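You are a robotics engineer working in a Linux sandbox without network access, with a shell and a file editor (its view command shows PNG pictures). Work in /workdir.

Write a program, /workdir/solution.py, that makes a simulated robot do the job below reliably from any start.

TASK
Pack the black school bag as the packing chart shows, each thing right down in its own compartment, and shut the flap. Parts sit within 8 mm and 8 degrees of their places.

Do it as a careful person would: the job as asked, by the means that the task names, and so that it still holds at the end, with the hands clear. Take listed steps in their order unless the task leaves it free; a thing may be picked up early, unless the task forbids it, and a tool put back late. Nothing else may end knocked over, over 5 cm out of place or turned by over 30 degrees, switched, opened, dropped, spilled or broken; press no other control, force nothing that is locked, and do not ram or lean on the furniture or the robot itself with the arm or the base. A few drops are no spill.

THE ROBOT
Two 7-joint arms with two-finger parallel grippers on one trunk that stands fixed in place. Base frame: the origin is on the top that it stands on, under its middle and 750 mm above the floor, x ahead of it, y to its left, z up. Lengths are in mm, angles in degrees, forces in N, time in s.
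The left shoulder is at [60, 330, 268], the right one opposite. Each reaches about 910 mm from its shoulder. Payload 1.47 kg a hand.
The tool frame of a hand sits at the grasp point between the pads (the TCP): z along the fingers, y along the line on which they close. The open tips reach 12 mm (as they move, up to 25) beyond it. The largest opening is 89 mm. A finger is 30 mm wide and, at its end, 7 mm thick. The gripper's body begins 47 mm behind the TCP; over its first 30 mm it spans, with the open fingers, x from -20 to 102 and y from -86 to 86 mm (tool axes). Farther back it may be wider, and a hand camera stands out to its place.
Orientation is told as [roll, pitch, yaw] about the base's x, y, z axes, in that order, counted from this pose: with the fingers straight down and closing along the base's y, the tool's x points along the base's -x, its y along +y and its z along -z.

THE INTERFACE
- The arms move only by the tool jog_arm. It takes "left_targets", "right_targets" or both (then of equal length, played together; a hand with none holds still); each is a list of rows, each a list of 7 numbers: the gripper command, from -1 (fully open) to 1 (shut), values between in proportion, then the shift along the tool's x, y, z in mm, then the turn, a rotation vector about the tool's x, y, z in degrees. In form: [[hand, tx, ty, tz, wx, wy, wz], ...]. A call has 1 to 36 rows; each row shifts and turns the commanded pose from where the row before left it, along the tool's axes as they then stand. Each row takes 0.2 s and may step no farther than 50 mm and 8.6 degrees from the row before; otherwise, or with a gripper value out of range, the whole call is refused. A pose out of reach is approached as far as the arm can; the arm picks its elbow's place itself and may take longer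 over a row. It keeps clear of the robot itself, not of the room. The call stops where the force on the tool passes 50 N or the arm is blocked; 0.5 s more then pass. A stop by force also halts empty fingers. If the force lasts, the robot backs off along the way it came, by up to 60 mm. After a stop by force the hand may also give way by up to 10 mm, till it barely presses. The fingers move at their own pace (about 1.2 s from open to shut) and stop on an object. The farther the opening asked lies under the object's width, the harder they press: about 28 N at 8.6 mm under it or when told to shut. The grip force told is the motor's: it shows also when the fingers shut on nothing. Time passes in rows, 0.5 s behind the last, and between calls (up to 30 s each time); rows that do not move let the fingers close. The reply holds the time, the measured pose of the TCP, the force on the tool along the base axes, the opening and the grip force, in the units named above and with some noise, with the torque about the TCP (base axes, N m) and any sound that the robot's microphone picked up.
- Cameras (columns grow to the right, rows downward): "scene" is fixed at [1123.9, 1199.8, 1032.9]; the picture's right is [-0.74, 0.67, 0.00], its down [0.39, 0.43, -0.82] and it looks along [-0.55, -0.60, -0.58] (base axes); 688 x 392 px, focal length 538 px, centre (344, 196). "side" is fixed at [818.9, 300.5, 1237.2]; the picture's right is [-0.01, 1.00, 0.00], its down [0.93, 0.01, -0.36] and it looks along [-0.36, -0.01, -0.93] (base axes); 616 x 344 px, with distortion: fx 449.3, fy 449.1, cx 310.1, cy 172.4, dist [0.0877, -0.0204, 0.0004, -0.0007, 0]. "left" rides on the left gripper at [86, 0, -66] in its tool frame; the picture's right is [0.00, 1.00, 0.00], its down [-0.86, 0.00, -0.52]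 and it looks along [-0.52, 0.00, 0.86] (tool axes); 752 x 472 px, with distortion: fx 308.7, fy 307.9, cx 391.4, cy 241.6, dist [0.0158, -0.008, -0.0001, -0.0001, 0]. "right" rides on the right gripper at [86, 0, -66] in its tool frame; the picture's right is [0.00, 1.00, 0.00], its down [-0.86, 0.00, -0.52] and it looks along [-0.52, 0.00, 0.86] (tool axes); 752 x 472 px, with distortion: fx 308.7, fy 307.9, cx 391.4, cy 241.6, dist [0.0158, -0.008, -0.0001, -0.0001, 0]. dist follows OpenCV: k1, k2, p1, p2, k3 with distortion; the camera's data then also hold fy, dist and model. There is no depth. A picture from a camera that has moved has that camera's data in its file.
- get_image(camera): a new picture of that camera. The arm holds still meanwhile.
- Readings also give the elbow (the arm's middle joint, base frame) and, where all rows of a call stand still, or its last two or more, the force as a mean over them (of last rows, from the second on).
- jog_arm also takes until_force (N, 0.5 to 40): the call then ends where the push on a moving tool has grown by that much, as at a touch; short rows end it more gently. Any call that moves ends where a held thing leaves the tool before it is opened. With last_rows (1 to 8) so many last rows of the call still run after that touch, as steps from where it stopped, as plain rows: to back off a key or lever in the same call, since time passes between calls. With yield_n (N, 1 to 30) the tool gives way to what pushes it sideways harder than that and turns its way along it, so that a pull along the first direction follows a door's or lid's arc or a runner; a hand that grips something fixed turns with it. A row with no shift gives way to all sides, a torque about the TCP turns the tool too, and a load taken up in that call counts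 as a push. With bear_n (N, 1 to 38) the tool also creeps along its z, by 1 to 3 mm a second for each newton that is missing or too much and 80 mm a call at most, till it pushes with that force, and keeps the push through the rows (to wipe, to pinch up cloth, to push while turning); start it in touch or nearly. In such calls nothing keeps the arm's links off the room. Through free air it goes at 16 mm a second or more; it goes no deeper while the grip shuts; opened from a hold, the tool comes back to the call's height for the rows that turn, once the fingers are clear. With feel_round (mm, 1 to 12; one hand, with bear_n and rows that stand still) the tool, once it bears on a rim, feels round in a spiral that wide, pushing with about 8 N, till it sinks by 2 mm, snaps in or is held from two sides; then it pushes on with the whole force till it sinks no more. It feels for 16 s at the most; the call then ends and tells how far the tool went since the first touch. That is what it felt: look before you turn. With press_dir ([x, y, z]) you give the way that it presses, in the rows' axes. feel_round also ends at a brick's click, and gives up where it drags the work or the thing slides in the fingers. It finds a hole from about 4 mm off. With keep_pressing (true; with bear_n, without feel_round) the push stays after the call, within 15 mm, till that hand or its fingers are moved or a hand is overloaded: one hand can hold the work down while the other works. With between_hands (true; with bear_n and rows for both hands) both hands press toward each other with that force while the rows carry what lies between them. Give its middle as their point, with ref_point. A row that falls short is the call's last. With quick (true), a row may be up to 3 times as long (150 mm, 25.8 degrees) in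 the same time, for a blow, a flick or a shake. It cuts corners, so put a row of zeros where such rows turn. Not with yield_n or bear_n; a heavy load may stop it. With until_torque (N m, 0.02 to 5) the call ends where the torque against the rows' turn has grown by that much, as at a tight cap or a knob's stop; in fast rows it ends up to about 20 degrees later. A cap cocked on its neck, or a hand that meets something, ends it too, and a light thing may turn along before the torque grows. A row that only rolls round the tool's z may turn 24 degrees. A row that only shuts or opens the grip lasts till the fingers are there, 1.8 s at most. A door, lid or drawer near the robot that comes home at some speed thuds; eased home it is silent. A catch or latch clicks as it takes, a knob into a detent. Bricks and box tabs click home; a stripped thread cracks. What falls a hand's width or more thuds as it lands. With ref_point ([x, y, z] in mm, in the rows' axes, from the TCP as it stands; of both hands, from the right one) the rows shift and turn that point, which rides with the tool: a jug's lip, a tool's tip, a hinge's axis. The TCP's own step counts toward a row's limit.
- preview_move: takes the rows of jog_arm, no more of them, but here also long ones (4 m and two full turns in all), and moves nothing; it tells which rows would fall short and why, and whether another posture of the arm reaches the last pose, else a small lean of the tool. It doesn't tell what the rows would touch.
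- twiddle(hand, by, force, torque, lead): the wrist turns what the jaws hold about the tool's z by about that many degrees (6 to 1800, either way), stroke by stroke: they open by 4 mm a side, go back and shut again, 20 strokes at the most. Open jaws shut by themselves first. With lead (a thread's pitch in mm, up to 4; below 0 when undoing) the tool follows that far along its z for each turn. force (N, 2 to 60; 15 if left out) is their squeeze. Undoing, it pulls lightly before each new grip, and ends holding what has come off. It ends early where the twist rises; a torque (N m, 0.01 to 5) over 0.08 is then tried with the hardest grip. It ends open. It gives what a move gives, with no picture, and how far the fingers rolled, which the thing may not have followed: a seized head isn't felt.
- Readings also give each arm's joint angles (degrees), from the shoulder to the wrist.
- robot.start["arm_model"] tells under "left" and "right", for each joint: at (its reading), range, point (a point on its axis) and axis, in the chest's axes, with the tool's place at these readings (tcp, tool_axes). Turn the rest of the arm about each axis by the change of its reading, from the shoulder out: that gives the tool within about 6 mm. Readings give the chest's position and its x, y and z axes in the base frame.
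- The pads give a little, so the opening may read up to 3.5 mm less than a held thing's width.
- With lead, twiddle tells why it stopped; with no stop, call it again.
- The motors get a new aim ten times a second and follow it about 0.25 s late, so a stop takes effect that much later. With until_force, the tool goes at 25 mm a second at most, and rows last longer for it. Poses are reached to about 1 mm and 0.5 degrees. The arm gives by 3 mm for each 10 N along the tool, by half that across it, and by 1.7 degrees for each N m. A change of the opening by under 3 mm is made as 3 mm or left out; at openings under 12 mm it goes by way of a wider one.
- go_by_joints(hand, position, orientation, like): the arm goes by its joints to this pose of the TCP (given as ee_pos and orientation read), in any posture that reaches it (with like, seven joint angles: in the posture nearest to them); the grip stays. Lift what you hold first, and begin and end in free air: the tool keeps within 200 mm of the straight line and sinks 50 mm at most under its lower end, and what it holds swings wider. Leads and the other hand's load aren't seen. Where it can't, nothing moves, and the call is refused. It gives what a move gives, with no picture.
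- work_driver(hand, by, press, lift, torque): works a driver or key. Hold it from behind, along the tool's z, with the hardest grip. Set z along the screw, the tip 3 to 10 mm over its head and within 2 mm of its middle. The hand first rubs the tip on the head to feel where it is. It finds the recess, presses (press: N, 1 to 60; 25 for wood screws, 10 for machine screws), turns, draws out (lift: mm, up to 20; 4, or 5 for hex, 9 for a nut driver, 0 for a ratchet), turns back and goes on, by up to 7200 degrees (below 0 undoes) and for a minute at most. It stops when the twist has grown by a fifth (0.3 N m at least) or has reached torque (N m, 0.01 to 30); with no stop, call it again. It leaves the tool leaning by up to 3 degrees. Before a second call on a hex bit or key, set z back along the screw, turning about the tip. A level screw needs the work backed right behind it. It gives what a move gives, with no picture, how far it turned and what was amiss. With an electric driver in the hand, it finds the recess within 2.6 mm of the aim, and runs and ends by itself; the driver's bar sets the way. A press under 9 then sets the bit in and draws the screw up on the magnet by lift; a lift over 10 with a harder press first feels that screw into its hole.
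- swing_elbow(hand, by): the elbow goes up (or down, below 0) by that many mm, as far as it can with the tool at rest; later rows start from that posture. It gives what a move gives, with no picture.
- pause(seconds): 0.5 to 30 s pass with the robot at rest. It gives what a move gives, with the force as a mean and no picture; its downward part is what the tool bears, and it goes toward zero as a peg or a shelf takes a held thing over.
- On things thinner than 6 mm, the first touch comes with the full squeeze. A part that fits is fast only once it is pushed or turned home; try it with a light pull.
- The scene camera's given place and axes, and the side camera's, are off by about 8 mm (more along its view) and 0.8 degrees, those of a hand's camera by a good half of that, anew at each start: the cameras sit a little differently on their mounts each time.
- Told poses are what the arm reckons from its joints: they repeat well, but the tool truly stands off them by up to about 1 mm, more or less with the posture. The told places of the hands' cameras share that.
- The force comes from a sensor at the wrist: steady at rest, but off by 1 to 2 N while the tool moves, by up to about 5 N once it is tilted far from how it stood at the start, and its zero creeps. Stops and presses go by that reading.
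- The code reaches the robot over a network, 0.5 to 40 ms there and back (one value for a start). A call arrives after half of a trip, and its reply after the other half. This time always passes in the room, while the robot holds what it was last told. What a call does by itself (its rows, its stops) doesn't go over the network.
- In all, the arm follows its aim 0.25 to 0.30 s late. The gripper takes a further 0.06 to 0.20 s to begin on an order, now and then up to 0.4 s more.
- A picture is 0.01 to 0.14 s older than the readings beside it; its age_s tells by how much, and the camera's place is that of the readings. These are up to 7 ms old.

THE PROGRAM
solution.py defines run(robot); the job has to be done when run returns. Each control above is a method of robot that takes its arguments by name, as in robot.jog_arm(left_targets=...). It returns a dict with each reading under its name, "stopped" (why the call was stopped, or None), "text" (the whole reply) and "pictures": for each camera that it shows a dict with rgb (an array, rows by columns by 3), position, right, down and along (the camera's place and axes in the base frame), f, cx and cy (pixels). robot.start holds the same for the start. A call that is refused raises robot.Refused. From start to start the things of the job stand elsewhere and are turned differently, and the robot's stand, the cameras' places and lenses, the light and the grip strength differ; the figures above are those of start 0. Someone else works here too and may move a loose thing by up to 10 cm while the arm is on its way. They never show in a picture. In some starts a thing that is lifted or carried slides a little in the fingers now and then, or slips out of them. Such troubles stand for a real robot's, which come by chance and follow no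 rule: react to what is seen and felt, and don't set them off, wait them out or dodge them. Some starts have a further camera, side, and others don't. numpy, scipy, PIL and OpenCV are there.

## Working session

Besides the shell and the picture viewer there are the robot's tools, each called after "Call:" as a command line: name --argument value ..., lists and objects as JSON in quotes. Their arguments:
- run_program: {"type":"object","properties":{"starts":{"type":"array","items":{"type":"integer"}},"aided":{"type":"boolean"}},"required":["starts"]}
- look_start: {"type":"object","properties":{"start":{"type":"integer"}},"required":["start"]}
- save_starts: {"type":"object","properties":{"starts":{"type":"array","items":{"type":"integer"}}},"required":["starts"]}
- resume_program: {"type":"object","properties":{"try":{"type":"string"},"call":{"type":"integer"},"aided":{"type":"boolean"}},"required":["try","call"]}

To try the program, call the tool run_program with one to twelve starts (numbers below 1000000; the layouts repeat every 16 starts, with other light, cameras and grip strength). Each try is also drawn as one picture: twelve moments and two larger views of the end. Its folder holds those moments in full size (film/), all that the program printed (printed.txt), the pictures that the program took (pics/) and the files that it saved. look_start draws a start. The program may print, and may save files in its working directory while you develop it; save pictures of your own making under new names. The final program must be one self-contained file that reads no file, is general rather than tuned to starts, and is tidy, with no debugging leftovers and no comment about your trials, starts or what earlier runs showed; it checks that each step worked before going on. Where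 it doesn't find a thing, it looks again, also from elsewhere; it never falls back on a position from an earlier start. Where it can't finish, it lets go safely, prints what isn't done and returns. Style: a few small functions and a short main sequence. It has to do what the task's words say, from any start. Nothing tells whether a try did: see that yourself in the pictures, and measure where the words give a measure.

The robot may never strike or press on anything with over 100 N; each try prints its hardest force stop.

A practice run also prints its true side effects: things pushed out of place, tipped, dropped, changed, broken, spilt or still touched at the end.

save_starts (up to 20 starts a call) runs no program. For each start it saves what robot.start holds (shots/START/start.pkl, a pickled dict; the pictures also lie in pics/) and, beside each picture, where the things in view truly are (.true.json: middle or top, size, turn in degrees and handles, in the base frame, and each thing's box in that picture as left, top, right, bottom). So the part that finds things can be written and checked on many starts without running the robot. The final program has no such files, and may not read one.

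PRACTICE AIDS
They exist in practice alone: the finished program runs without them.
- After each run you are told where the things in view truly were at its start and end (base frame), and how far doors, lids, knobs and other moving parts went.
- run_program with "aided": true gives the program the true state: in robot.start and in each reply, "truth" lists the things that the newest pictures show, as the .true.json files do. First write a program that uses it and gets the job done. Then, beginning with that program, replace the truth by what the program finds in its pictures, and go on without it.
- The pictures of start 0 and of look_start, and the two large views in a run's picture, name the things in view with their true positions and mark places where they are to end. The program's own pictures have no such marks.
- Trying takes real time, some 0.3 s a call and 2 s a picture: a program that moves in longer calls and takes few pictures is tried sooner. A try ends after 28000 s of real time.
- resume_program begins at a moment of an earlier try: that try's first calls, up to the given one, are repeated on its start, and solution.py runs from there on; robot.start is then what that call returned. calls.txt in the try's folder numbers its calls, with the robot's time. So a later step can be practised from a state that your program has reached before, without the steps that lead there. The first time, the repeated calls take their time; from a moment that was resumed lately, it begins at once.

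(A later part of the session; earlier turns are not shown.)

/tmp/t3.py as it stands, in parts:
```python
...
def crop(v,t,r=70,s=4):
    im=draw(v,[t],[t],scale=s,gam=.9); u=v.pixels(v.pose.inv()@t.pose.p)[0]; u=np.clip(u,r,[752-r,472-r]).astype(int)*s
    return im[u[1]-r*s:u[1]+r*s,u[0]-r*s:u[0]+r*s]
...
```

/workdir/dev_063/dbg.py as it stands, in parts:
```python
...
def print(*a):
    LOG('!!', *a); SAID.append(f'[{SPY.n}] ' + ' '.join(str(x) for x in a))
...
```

Call:
run_program --starts '[1280,1284,1285,1289,1290,1292,1293,1295]' --aided false

```text
start 1280: the program ran to its end; ended at 522 s after 297 calls; force stops 0; side effects: none; picture: runs/065_start1280/film.png
truly, at the start (base frame, mm): school bag middle [340.0, 228.0, 87.0], turned 89.0 degrees; frosted document case middle [277.0, -102.0, 89.0], turned 91.0 degrees; white magazine middle [325.0, -101.0, 86.0], turned 91.0 degrees; beige reading book middle [373.0, -100.0, 83.0], turned 91.0 degrees; green exercise book middle [421.0, -99.0, 80.0], turned 91.0 degrees; red dictionary middle [336.0, 499.0, 54.0], turned 91.0 degrees; small pencil tin middle [469.0, -98.0, 88.0], turned 91.0 degrees; small teal flask middle [270.0, 571.0, 82.0], turned 91.0 degrees; flowered pencil case middle [416.0, 509.0, 20.0], turned -179.0 degrees; school bag flap middle [202.0, 229.0, 240.0], turned to 150.0 degrees (shut 0.0, open 150.0); school things tray middle [351.0, 514.0, 6.0], turned 91.0 degrees; book rack middle [373.0, -100.0, 28.0], turned 91.0 degrees
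truly, at the end (base frame, mm): school bag middle [340.0, 228.0, 87.0], turned 89.0 degrees; frosted document case middle [295.0, 195.0, 87.0], turned 89.0 degrees; white magazine middle [319.0, 194.0, 84.0], turned 89.0 degrees; beige reading book middle [340.0, 195.0, 81.0], turned 90.0 degrees; green exercise book middle [362.0, 195.0, 78.0], turned 89.0 degrees; red dictionary middle [395.0, 150.0, 90.0], turned 89.0 degrees; small pencil tin middle [397.0, 268.0, 86.0], turned 89.0 degrees; small teal flask middle [316.0, 348.0, 84.0], turned 173.0 degrees; flowered pencil case middle [373.0, 345.0, 85.0], turned 90.0 degrees; school bag flap middle [380.0, 227.0, 162.0], turned to -0.0 degrees (shut 0.0, open 150.0); book rack middle [373.0, -100.0, 28.0], turned 91.0 degrees; school things tray middle [351.0, 514.0, 6.0], turned 91.0 degrees
truly, parts that move: school bag flap turns from 0 (shut) to 150 (open) degrees: 150 at the start, -0 to 150 on the way, -0 at the end
Done.

start 1284: the program ran to its end; ended at 514 s after 297 calls; force stops 0; side effects: none; picture: runs/065_start1284/film.png
truly, at the start (base frame, mm): school bag middle [306.0, 202.0, 87.0], turned 78.0 degrees; frosted document case middle [274.0, -124.0, 89.0], turned 85.0 degrees; white magazine middle [322.0, -128.0, 86.0], turned 85.0 degrees; beige reading book middle [370.0, -132.0, 83.0], turned 85.0 degrees; green exercise book middle [418.0, -136.0, 80.0], turned 85.0 degrees; red dictionary middle [360.0, 500.0, 54.0], turned 90.0 degrees; small pencil tin middle [465.0, -139.0, 88.0], turned 85.0 degrees; small teal flask middle [295.0, 573.0, 82.0], turned 90.0 degrees; flowered pencil case middle [440.0, 509.0, 20.0], turned 180.0 degrees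; school bag flap middle [171.0, 231.0, 240.0], turned to 150.0 degrees (shut 0.0, open 150.0); book rack middle [370.0, -132.0, 28.0], turned 85.0 degrees; school things tray middle [375.0, 515.0, 6.0], turned 90.0 degrees
truly, at the end (base frame, mm): school bag middle [306.0, 202.0, 87.0], turned 78.0 degrees; frosted document case middle [255.0, 179.0, 87.0], turned 78.0 degrees; white magazine middle [278.0, 174.0, 84.0], turned 78.0 degrees; beige reading book middle [299.0, 169.0, 81.0], turned 78.0 degrees; green exercise book middle [321.0, 165.0, 78.0], turned 78.0 degrees; red dictionary middle [345.0, 115.0, 90.0], turned 78.0 degrees; small pencil tin middle [371.0, 231.0, 86.0], turned 78.0 degrees; small teal flask middle [305.0, 324.0, 84.0], turned 168.0 degrees; flowered pencil case middle [362.0, 313.0, 85.0], turned 78.0 degrees; school bag flap middle [346.0, 193.0, 162.0], turned to -0.0 degrees (shut 0.0, open 150.0); book rack middle [370.0, -132.0, 28.0], turned 85.0 degrees; school things tray middle [375.0, 515.0, 6.0], turned 90.0 degrees
truly, parts that move: school bag flap turns from 0 (shut) to 150 (open) degrees: 150 at the start, -0 to 150 on the way, -0 at the end
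Done.

start 1285: the program ran to its end; ended at 580 s after 326 calls; force stops 0; side effects: none; picture: runs/065_start1285/film.png
truly, at the start (base frame, mm): school bag middle [338.0, 192.0, 87.0], turned 102.0 degrees; frosted document case middle [283.0, -139.0, 89.0], turned 89.0 degrees; white magazine middle [331.0, -139.0, 86.0], turned 89.0 degrees; beige reading book middle [379.0, -139.0, 83.0], turned 89.0 degrees; green exercise book middle [427.0, -140.0, 80.0], turned 89.0 degrees; red dictionary middle [359.0, 487.0, 54.0], turned 89.0 degrees; small pencil tin middle [475.0, -140.0, 88.0], turned 89.0 degrees; small teal flask middle [295.0, 562.0, 82.0], turned 89.0 degrees; flowered pencil case middle [439.0, 495.0, 20.0], turned 179.0 degrees; school bag flap middle [203.0, 164.0, 240.0], turned to 150.0 degrees (shut 0.0, open 150.0); book rack middle [379.0, -139.0, 28.0], turned 89.0 degrees; school things tray middle [374.0, 502.0, 6.0], turned 89.0 degrees
truly, at the end (base frame, mm): school bag middle [368.0, 193.0, 87.0], turned 101.0 degrees; frosted document case middle [332.0, 153.0, 87.0], turned 101.0 degrees; white magazine middle [354.0, 158.0, 84.0], turned 101.0 degrees; beige reading book middle [375.0, 160.0, 81.0], turned 101.0 degrees; green exercise book middle [396.0, 166.0, 78.0], turned 101.0 degrees; red dictionary middle [439.0, 128.0, 90.0], turned 101.0 degrees; small pencil tin middle [416.0, 244.0, 86.0], turned 101.0 degrees; small teal flask middle [318.0, 307.0, 84.0], turned 146.0 degrees; flowered pencil case middle [376.0, 317.0, 85.0], turned 100.0 degrees; school bag flap middle [408.0, 201.0, 162.0], turned to -0.0 degrees (shut 0.0, open 150.0); book rack middle [379.0, -139.0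, 28.0], turned 89.0 degrees; school things tray middle [374.0, 502.0, 6.0], turned 89.0 degrees
truly, parts that move: school bag flap turns from 0 (shut) to 150 (open) degrees: 150 at the start, -0 to 150 on the way, -0 at the end
Done.

start 1289: the program ran to its end; ended at 566 s after 325 calls; force stops 0; side effects: none; picture: runs/065_start1289/film.png
truly, at the start (base frame, mm): school bag middle [332.0, 223.0, 87.0], turned 84.0 degrees; frosted document case middle [284.0, -132.0, 89.0], turned 99.0 degrees; white magazine middle [332.0, -125.0, 86.0], turned 99.0 degrees; beige reading book middle [379.0, -118.0, 83.0], turned 99.0 degrees; green exercise book middle [427.0, -111.0, 80.0], turned 99.0 degrees; red dictionary middle [350.0, 507.0, 54.0], turned 88.0 degrees; small pencil tin middle [474.0, -103.0, 88.0], turned 99.0 degrees; small teal flask middle [287.0, 582.0, 82.0], turned 88.0 degrees; flowered pencil case middle [430.0, 513.0, 20.0], turned 178.0 degrees; school things tray middle [365.0, 521.0, 6.0], turned 88.0 degrees; book rack middle [379.0, -118.0, 28.0], turned 99.0 degrees; school bag flap middle [194.0, 237.0, 240.0], turned to 150.0 degrees (shut 0.0, open 150.0)
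truly, at the end (base frame, mm): school bag middle [332.0, 223.0, 87.0], turned 84.0 degrees; frosted document case middle [284.0, 194.0, 87.0], turned 84.0 degrees; white magazine middle [306.0, 193.0, 84.0], turned 85.0 degrees; beige reading book middle [328.0, 190.0, 81.0], turned 84.0 degrees; green exercise book middle [352.0, 189.0, 78.0], turned 84.0 degrees; red dictionary middle [380.0, 140.0, 90.0], turned 84.0 degrees; small pencil tin middle [393.0, 261.0, 86.0], turned 85.0 degrees; small teal flask middle [318.0, 346.0, 84.0], turned 147.0 degrees; flowered pencil case middle [373.0, 340.0, 85.0], turned 84.0 degrees; school bag flap middle [372.0, 219.0, 162.0], turned to -0.0 degrees (shut 0.0, open 150.0); book rack middle [379.0, -118.0, 28.0], turned 99.0 degrees; school things tray middle [365.0, 521.0, 6.0], turned 88.0 degrees
truly, parts that move: school bag flap turns from 0 (shut) to 150 (open) degrees: 150 at the start, -0 to 150 on the way, -0 at the end
pack: the red dictionary is not in the fingers
Done.

start 1290: the program ran to its end; ended at 578 s after 321 calls; force stops 0; side effects: none; picture: runs/065_start1290/film.png
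truly, at the start (base frame, mm): school bag middle [345.0, 197.0, 87.0], turned 83.0 degrees; frosted document case middle [273.0, -118.0, 89.0], turned 88.0 degrees; white magazine middle [321.0, -119.0, 86.0], turned 88.0 degrees; beige reading book middle [369.0, -121.0, 83.0], turned 88.0 degrees; green exercise book middle [417.0, -123.0, 80.0], turned 88.0 degrees; red dictionary middle [358.0, 494.0, 54.0], turned 87.0 degrees; small pencil tin middle [465.0, -124.0, 88.0], turned 88.0 degrees; small teal flask middle [297.0, 570.0, 82.0], turned 87.0 degrees; flowered pencil case middle [438.0, 499.0, 20.0], turned 177.0 degrees; school bag flap middle [208.0, 215.0, 240.0], turned to 150.0 degrees (shut 0.0, open 150.0); school things tray middle [374.0, 508.0, 6.0], turned 87.0 degrees; book rack middle [369.0, -121.0, 28.0], turned 88.0 degrees
truly, at the end (base frame, mm): school bag middle [345.0, 197.0, 87.0], turned 83.0 degrees; frosted document case middle [296.0, 170.0, 87.0], turned 83.0 degrees; white magazine middle [318.0, 167.0, 84.0], turned 83.0 degrees; beige reading book middle [341.0, 164.0, 81.0], turned 83.0 degrees; green exercise book middle [363.0, 162.0, 78.0], turned 83.0 degrees; red dictionary middle [390.0, 114.0, 90.0], turned 83.0 degrees; small pencil tin middle [406.0, 234.0, 86.0], turned 83.0 degrees; small teal flask middle [335.0, 320.0, 84.0], turned -177.0 degrees; flowered pencil case middle [391.0, 311.0, 85.0], turned 83.0 degrees; school bag flap middle [385.0, 192.0, 162.0], turned to -0.0 degrees (shut 0.0, open 150.0); book rack middle [369.0, -121.0, 28.0], turned 88.0 degrees; school things tray middle [374.0, 508.0, 6.0], turned 87.0 degrees
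truly, parts that move: school bag flap turns from 0 (shut) to 150 (open) degrees: 150 at the start, -0 to 150 on the way, -0 at the end
pack: the white magazine is not in the fingers
Done.

start 1292: the program ran to its end; ended at 514 s after 295 calls; force stops 0; side effects: none; picture: runs/065_start1292/film.png
truly, at the start (base frame, mm): school bag middle [351.0, 198.0, 87.0], turned 103.0 degrees; frosted document case middle [278.0, -123.0, 89.0], turned 80.0 degrees; white magazine middle [325.0, -131.0, 86.0], turned 80.0 degrees; beige reading book middle [372.0, -139.0, 83.0], turned 80.0 degrees; green exercise book middle [419.0, -148.0, 80.0], turned 80.0 degrees; red dictionary middle [360.0, 506.0, 54.0], turned 94.0 degrees; small pencil tin middle [467.0, -156.0, 88.0], turned 80.0 degrees; small teal flask middle [290.0, 574.0, 82.0], turned 94.0 degrees; flowered pencil case middle [439.0, 520.0, 20.0], turned -176.0 degrees; school bag flap middle [217.0, 165.0, 240.0], turned to 150.0 degrees (shut 0.0, open 150.0); book rack middle [372.0, -139.0, 28.0], turned 80.0 degrees; school things tray middle [374.0, 522.0, 6.0], turned 94.0 degrees
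truly, at the end (base frame, mm): school bag middle [351.0, 198.0, 87.0], turned 103.0 degrees; frosted document case middle [316.0, 155.0, 87.0], turned 104.0 degrees; white magazine middle [338.0, 157.0, 84.0], turned 104.0 degrees; beige reading book middle [360.0, 165.0, 81.0], turned 104.0 degrees; green exercise book middle [381.0, 172.0, 78.0], turned 104.0 degrees; red dictionary middle [423.0, 134.0, 90.0], turned 104.0 degrees; small pencil tin middle [397.0, 251.0, 86.0], turned 104.0 degrees; small teal flask middle [297.0, 307.0, 84.0], turned 91.0 degrees; flowered pencil case middle [350.0, 321.0, 85.0], turned 104.0 degrees; school bag flap middle [390.0, 207.0, 162.0], turned to -0.0 degrees (shut 0.0, open 150.0); book rack middle [372.0, -139.0, 28.0], turned 80.0 degrees; school things tray middle [374.0, 522.0, 6.0], turned 94.0 degrees
truly, parts that move: school bag flap turns from 0 (shut) to 150 (open) degrees: 150 at the start, -0 to 150 on the way, -0 at the end
Done.

start 1293: the program ran to its end; ended at 497 s after 295 calls; force stops 0; side effects: none; picture: runs/065_start1293/film.png
truly, at the start (base frame, mm): school bag middle [357.0, 215.0, 87.0], turned 90.0 degrees; frosted document case middle [289.0, -154.0, 89.0], turned 106.0 degrees; white magazine middle [335.0, -141.0, 86.0], turned 106.0 degrees; beige reading book middle [381.0, -128.0, 83.0], turned 106.0 degrees; green exercise book middle [427.0, -114.0, 80.0], turned 106.0 degrees; red dictionary middle [351.0, 492.0, 54.0], turned 86.0 degrees; small pencil tin middle [473.0, -101.0, 88.0], turned 106.0 degrees; small teal flask middle [290.0, 569.0, 82.0], turned 86.0 degrees; flowered pencil case middle [431.0, 496.0, 20.0], turned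 176.0 degrees; school bag flap middle [219.0, 216.0, 240.0], turned to 150.0 degrees (shut 0.0, open 150.0); book rack middle [381.0, -128.0, 28.0], turned 106.0 degrees; school things tray middle [367.0, 506.0, 6.0], turned 86.0 degrees
truly, at the end (base frame, mm): school bag middle [357.0, 215.0, 87.0], turned 90.0 degrees; frosted document case middle [314.0, 183.0, 87.0], turned 90.0 degrees; white magazine middle [335.0, 183.0, 84.0], turned 90.0 degrees; beige reading book middle [358.0, 184.0, 81.0], turned 90.0 degrees; green exercise book middle [379.0, 183.0, 78.0], turned 89.0 degrees; red dictionary middle [413.0, 137.0, 90.0], turned 89.0 degrees; small pencil tin middle [412.0, 256.0, 86.0], turned 89.0 degrees; small teal flask middle [333.0, 335.0, 84.0], turned 133.0 degrees; flowered pencil case middle [389.0, 335.0, 85.0], turned 89.0 degrees; school bag flap middle [397.0, 215.0, 162.0], turned to -0.0 degrees (shut 0.0, open 150.0); book rack middle [381.0, -128.0, 28.0], turned 106.0 degrees; school things tray middle [367.0, 506.0, 6.0], turned 86.0 degrees
truly, parts that move: school bag flap turns from 0 (shut) to 150 (open) degrees: 150 at the start, -0 to 150 on the way, -0 at the end
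Done.

start 1295: the program ran to its end; ended at 498 s after 294 calls; force stops 0; side effects: none; picture: runs/065_start1295/film.png
truly, at the start (base frame, mm): school bag middle [353.0, 216.0, 87.0], turned 82.0 degrees; frosted document case middle [278.0, -139.0, 89.0], turned 87.0 degrees; white magazine middle [326.0, -141.0, 86.0], turned 87.0 degrees; beige reading book middle [374.0, -144.0, 83.0], turned 87.0 degrees; green exercise book middle [422.0, -146.0, 80.0], turned 87.0 degrees; red dictionary middle [360.0, 500.0, 54.0], turned 90.0 degrees; small pencil tin middle [470.0, -149.0, 88.0], turned 87.0 degrees; small teal flask middle [295.0, 573.0, 82.0], turned 90.0 degrees; flowered pencil case middle [440.0, 509.0, 20.0], turned -180.0 degrees; school bag flap middle [216.0, 234.0, 240.0], turned to 150.0 degrees (shut 0.0, open 150.0); book rack middle [374.0, -144.0, 28.0], turned 87.0 degrees; school things tray middle [375.0, 515.0, 6.0], turned 90.0 degrees
truly, at the end (base frame, mm): school bag middle [353.0, 216.0, 87.0], turned 82.0 degrees; frosted document case middle [304.0, 189.0, 87.0], turned 82.0 degrees; white magazine middle [327.0, 186.0, 84.0], turned 82.0 degrees; beige reading book middle [349.0, 184.0, 81.0], turned 82.0 degrees; green exercise book middle [370.0, 180.0, 78.0], turned 82.0 degrees; red dictionary middle [397.0, 130.0, 90.0], turned 82.0 degrees; small pencil tin middle [415.0, 250.0, 86.0], turned 82.0 degrees; small teal flask middle [345.0, 338.0, 84.0], turned 103.0 degrees; flowered pencil case middle [398.0, 330.0, 85.0], turned 82.0 degrees; school bag flap middle [393.0, 210.0, 162.0], turned to -0.0 degrees (shut 0.0, open 150.0); book rack middle [374.0, -144.0, 28.0],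 turned 87.0 degrees; school things tray middle [375.0, 515.0, 6.0], turned 90.0 degrees
truly, parts that move: school bag flap turns from 0 (shut) to 150 (open) degrees: 150 at the start, -0 to 150 on the way, -0 at the end
Done.
```

```bash
cd /workdir && cat > err65.py <<'E'
import numpy as np
P=dict(doc=(-44.2,-33),white=(-21.7,-33),beige=(0.2,-33),green=(22.2,-33),dic=(56,-78.3),tin=(56.2,41.5),flask=(-25,119.7),fl=(30,119.7))
D={1280:[(340,228,89),(295,195,89),(319,194,89),(340,195,90),(362,195,89),(395,150,89),(397,268,89),(316,348,None),(373,345,90)],
1284:[(306,202,78),(255,179,78),(278,174,78),(299,169,78),(321,165,78),(345,115,78),(371,231,78),(305,324,None),(362,313,78)],
1285:[(368,193,101),(332,153,101),(354,158,101),(375,160,101),(396,166,101),(439,128,101),(416,244,101),(318,307,None),(376,317,100)],
1289:[(332,223,84),(284,194,84),(306,193,85),(328,190,84),(352,189,84),(380,140,84),(393,261,85),(318,346,None),(373,340,84)],
1290:[(345,197,83),(296,170,83),(318,167,83),(341,164,83),(363,162,83),(390,114,83),(406,234,83),(335,320,None),(391,311,83)],
1292:[(351,198,103),(316,155,104),(338,157,104),(360,165,104),(381,172,104),(423,134,104),(397,251,104),(297,307,None),(350,321,104)],
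1293:[(357,215,90),(314,183,90),(335,183,90),(358,184,90),(379,183,89),(413,137,89),(412,256,89),(333,335,None),(389,335,89)],
1295:[(353,216,82),(304,189,82),(327,186,82),(349,184,82),(370,180,82),(397,130,82),(415,250,82),(345,338,None),(398,330,82)]}
for s,r in D.items():
    b=r[0];a=np.radians(b[2]-90);R=np.array([[np.cos(a),-np.sin(a)],[np.sin(a),np.cos(a)]])
    print(s,' '.join(f"{k}:{np.linalg.norm(R.T@(np.array(x[:2])-b[:2])-p):.1f}/{0 if x[2] is None else x[2]-b[2]}" for (k,p),x in zip(P.items(),r[1:])))
E
python3 err65.py
python3 - <<'E'
from PIL import Image
import glob
ims=[]
for d in sorted(glob.glob('/workdir/runs/065_start*')):
    im=Image.open(d+'/film.png'); w,h=im.size
    ims.append(im.crop((0,600,w,h)).resize((800,250)))
S=Image.new('RGB',(1600,1000))
for i,im in enumerate(ims): S.paste(im,((i%2)*800,(i//2)*250))
S.save('/workdir/ends65.png')
E
cmp solution.py solution_063.py && echo unchanged
```

```text
1280 doc:0.8/0 white:1.9/0 beige:0.4/1 green:0.5/0 dic:1.3/0 tin:0.5/0 flask:1.1/0 fl:2.3/1
1284 doc:0.9/0 white:0.2/0 beige:0.8/0 green:0.2/0 dic:1.3/0 tin:1.4/0 flask:1.5/0 fl:1.8/0
1285 doc:1.4/0 white:1.8/0 beige:0.8/0 green:1.2/0 dic:1.6/0 tin:0.9/0 flask:2.9/0 fl:1.6/-1
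1289 doc:1.0/0 white:1.1/1 beige:0.8/0 green:1.8/0 dic:0.9/0 tin:2.7/1 flask:2.1/0 fl:1.7/0
1290 doc:1.2/0 white:1.4/0 beige:0.3/0 green:0.5/0 dic:1.9/0 tin:2.7/0 flask:1.2/0 fl:2.0/0
1292 doc:1.1/1 white:4.0/1 beige:1.6/1 green:1.5/1 dic:0.4/1 tin:0.6/1 flask:3.4/0 fl:3.3/1
1293 doc:1.6/0 white:1.0/0 beige:2.2/0 green:1.0/-1 dic:0.3/-1 tin:1.3/-1 flask:1.0/0 fl:2.0/-1
1295 doc:0.8/0 white:0.4/0 beige:0.8/0 green:0.5/0 dic:0.9/0 tin:0.9/0 flask:0.1/0 fl:1.4/0
unchanged
```

View /workdir/ends65.png

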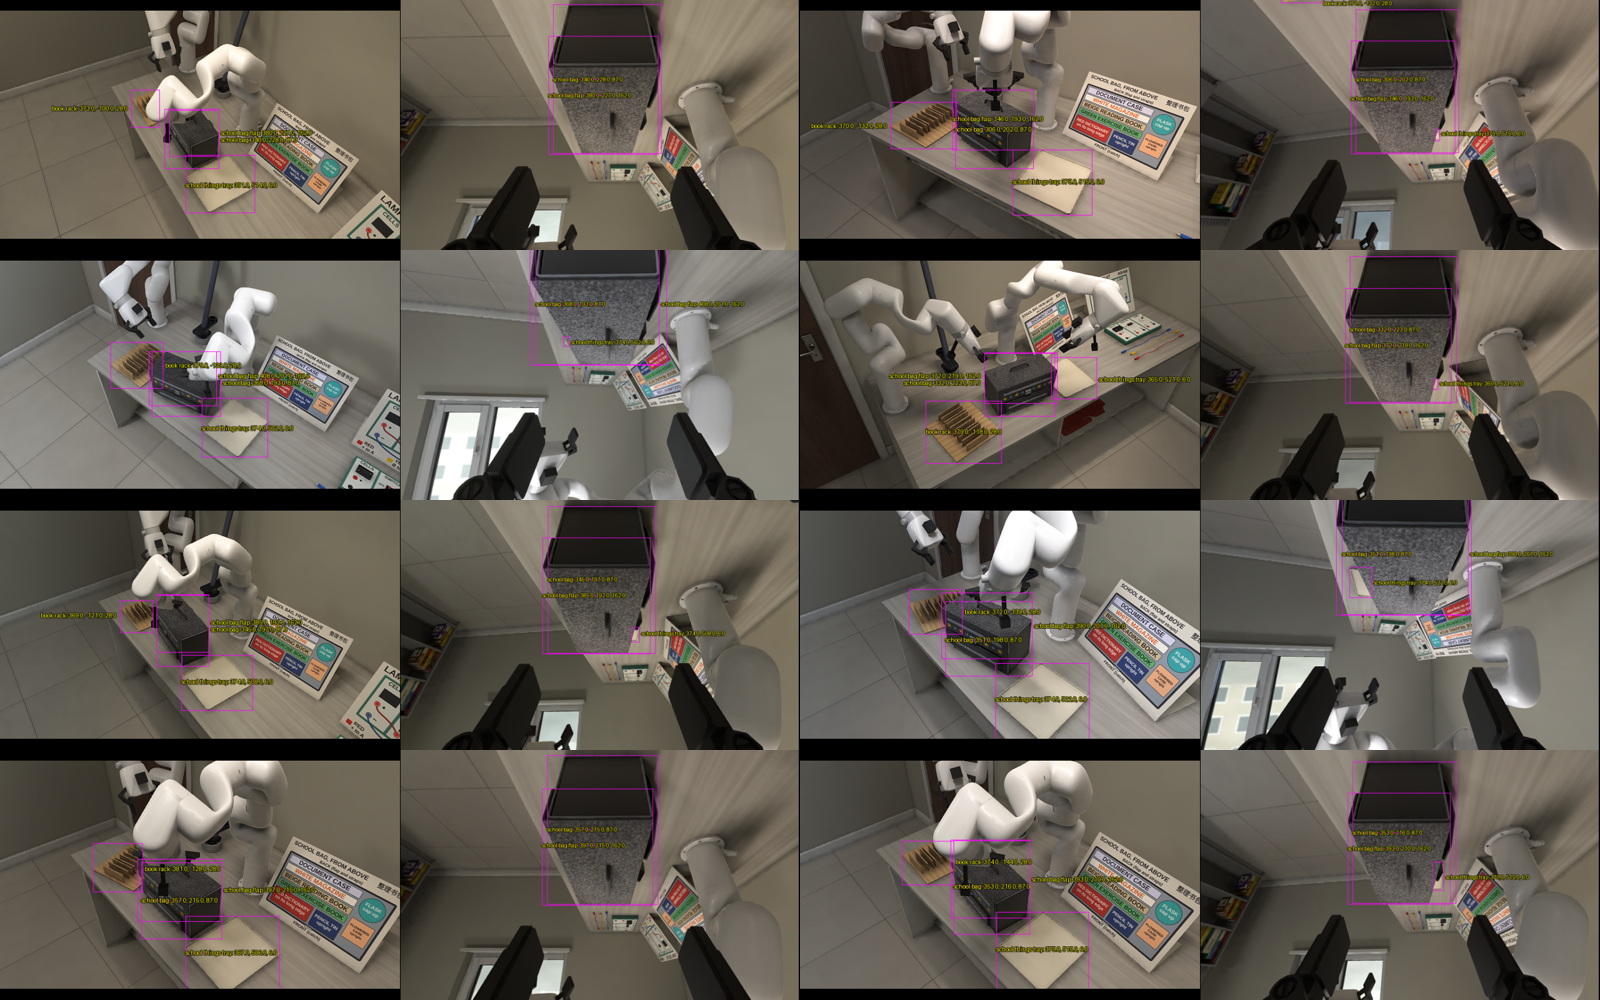

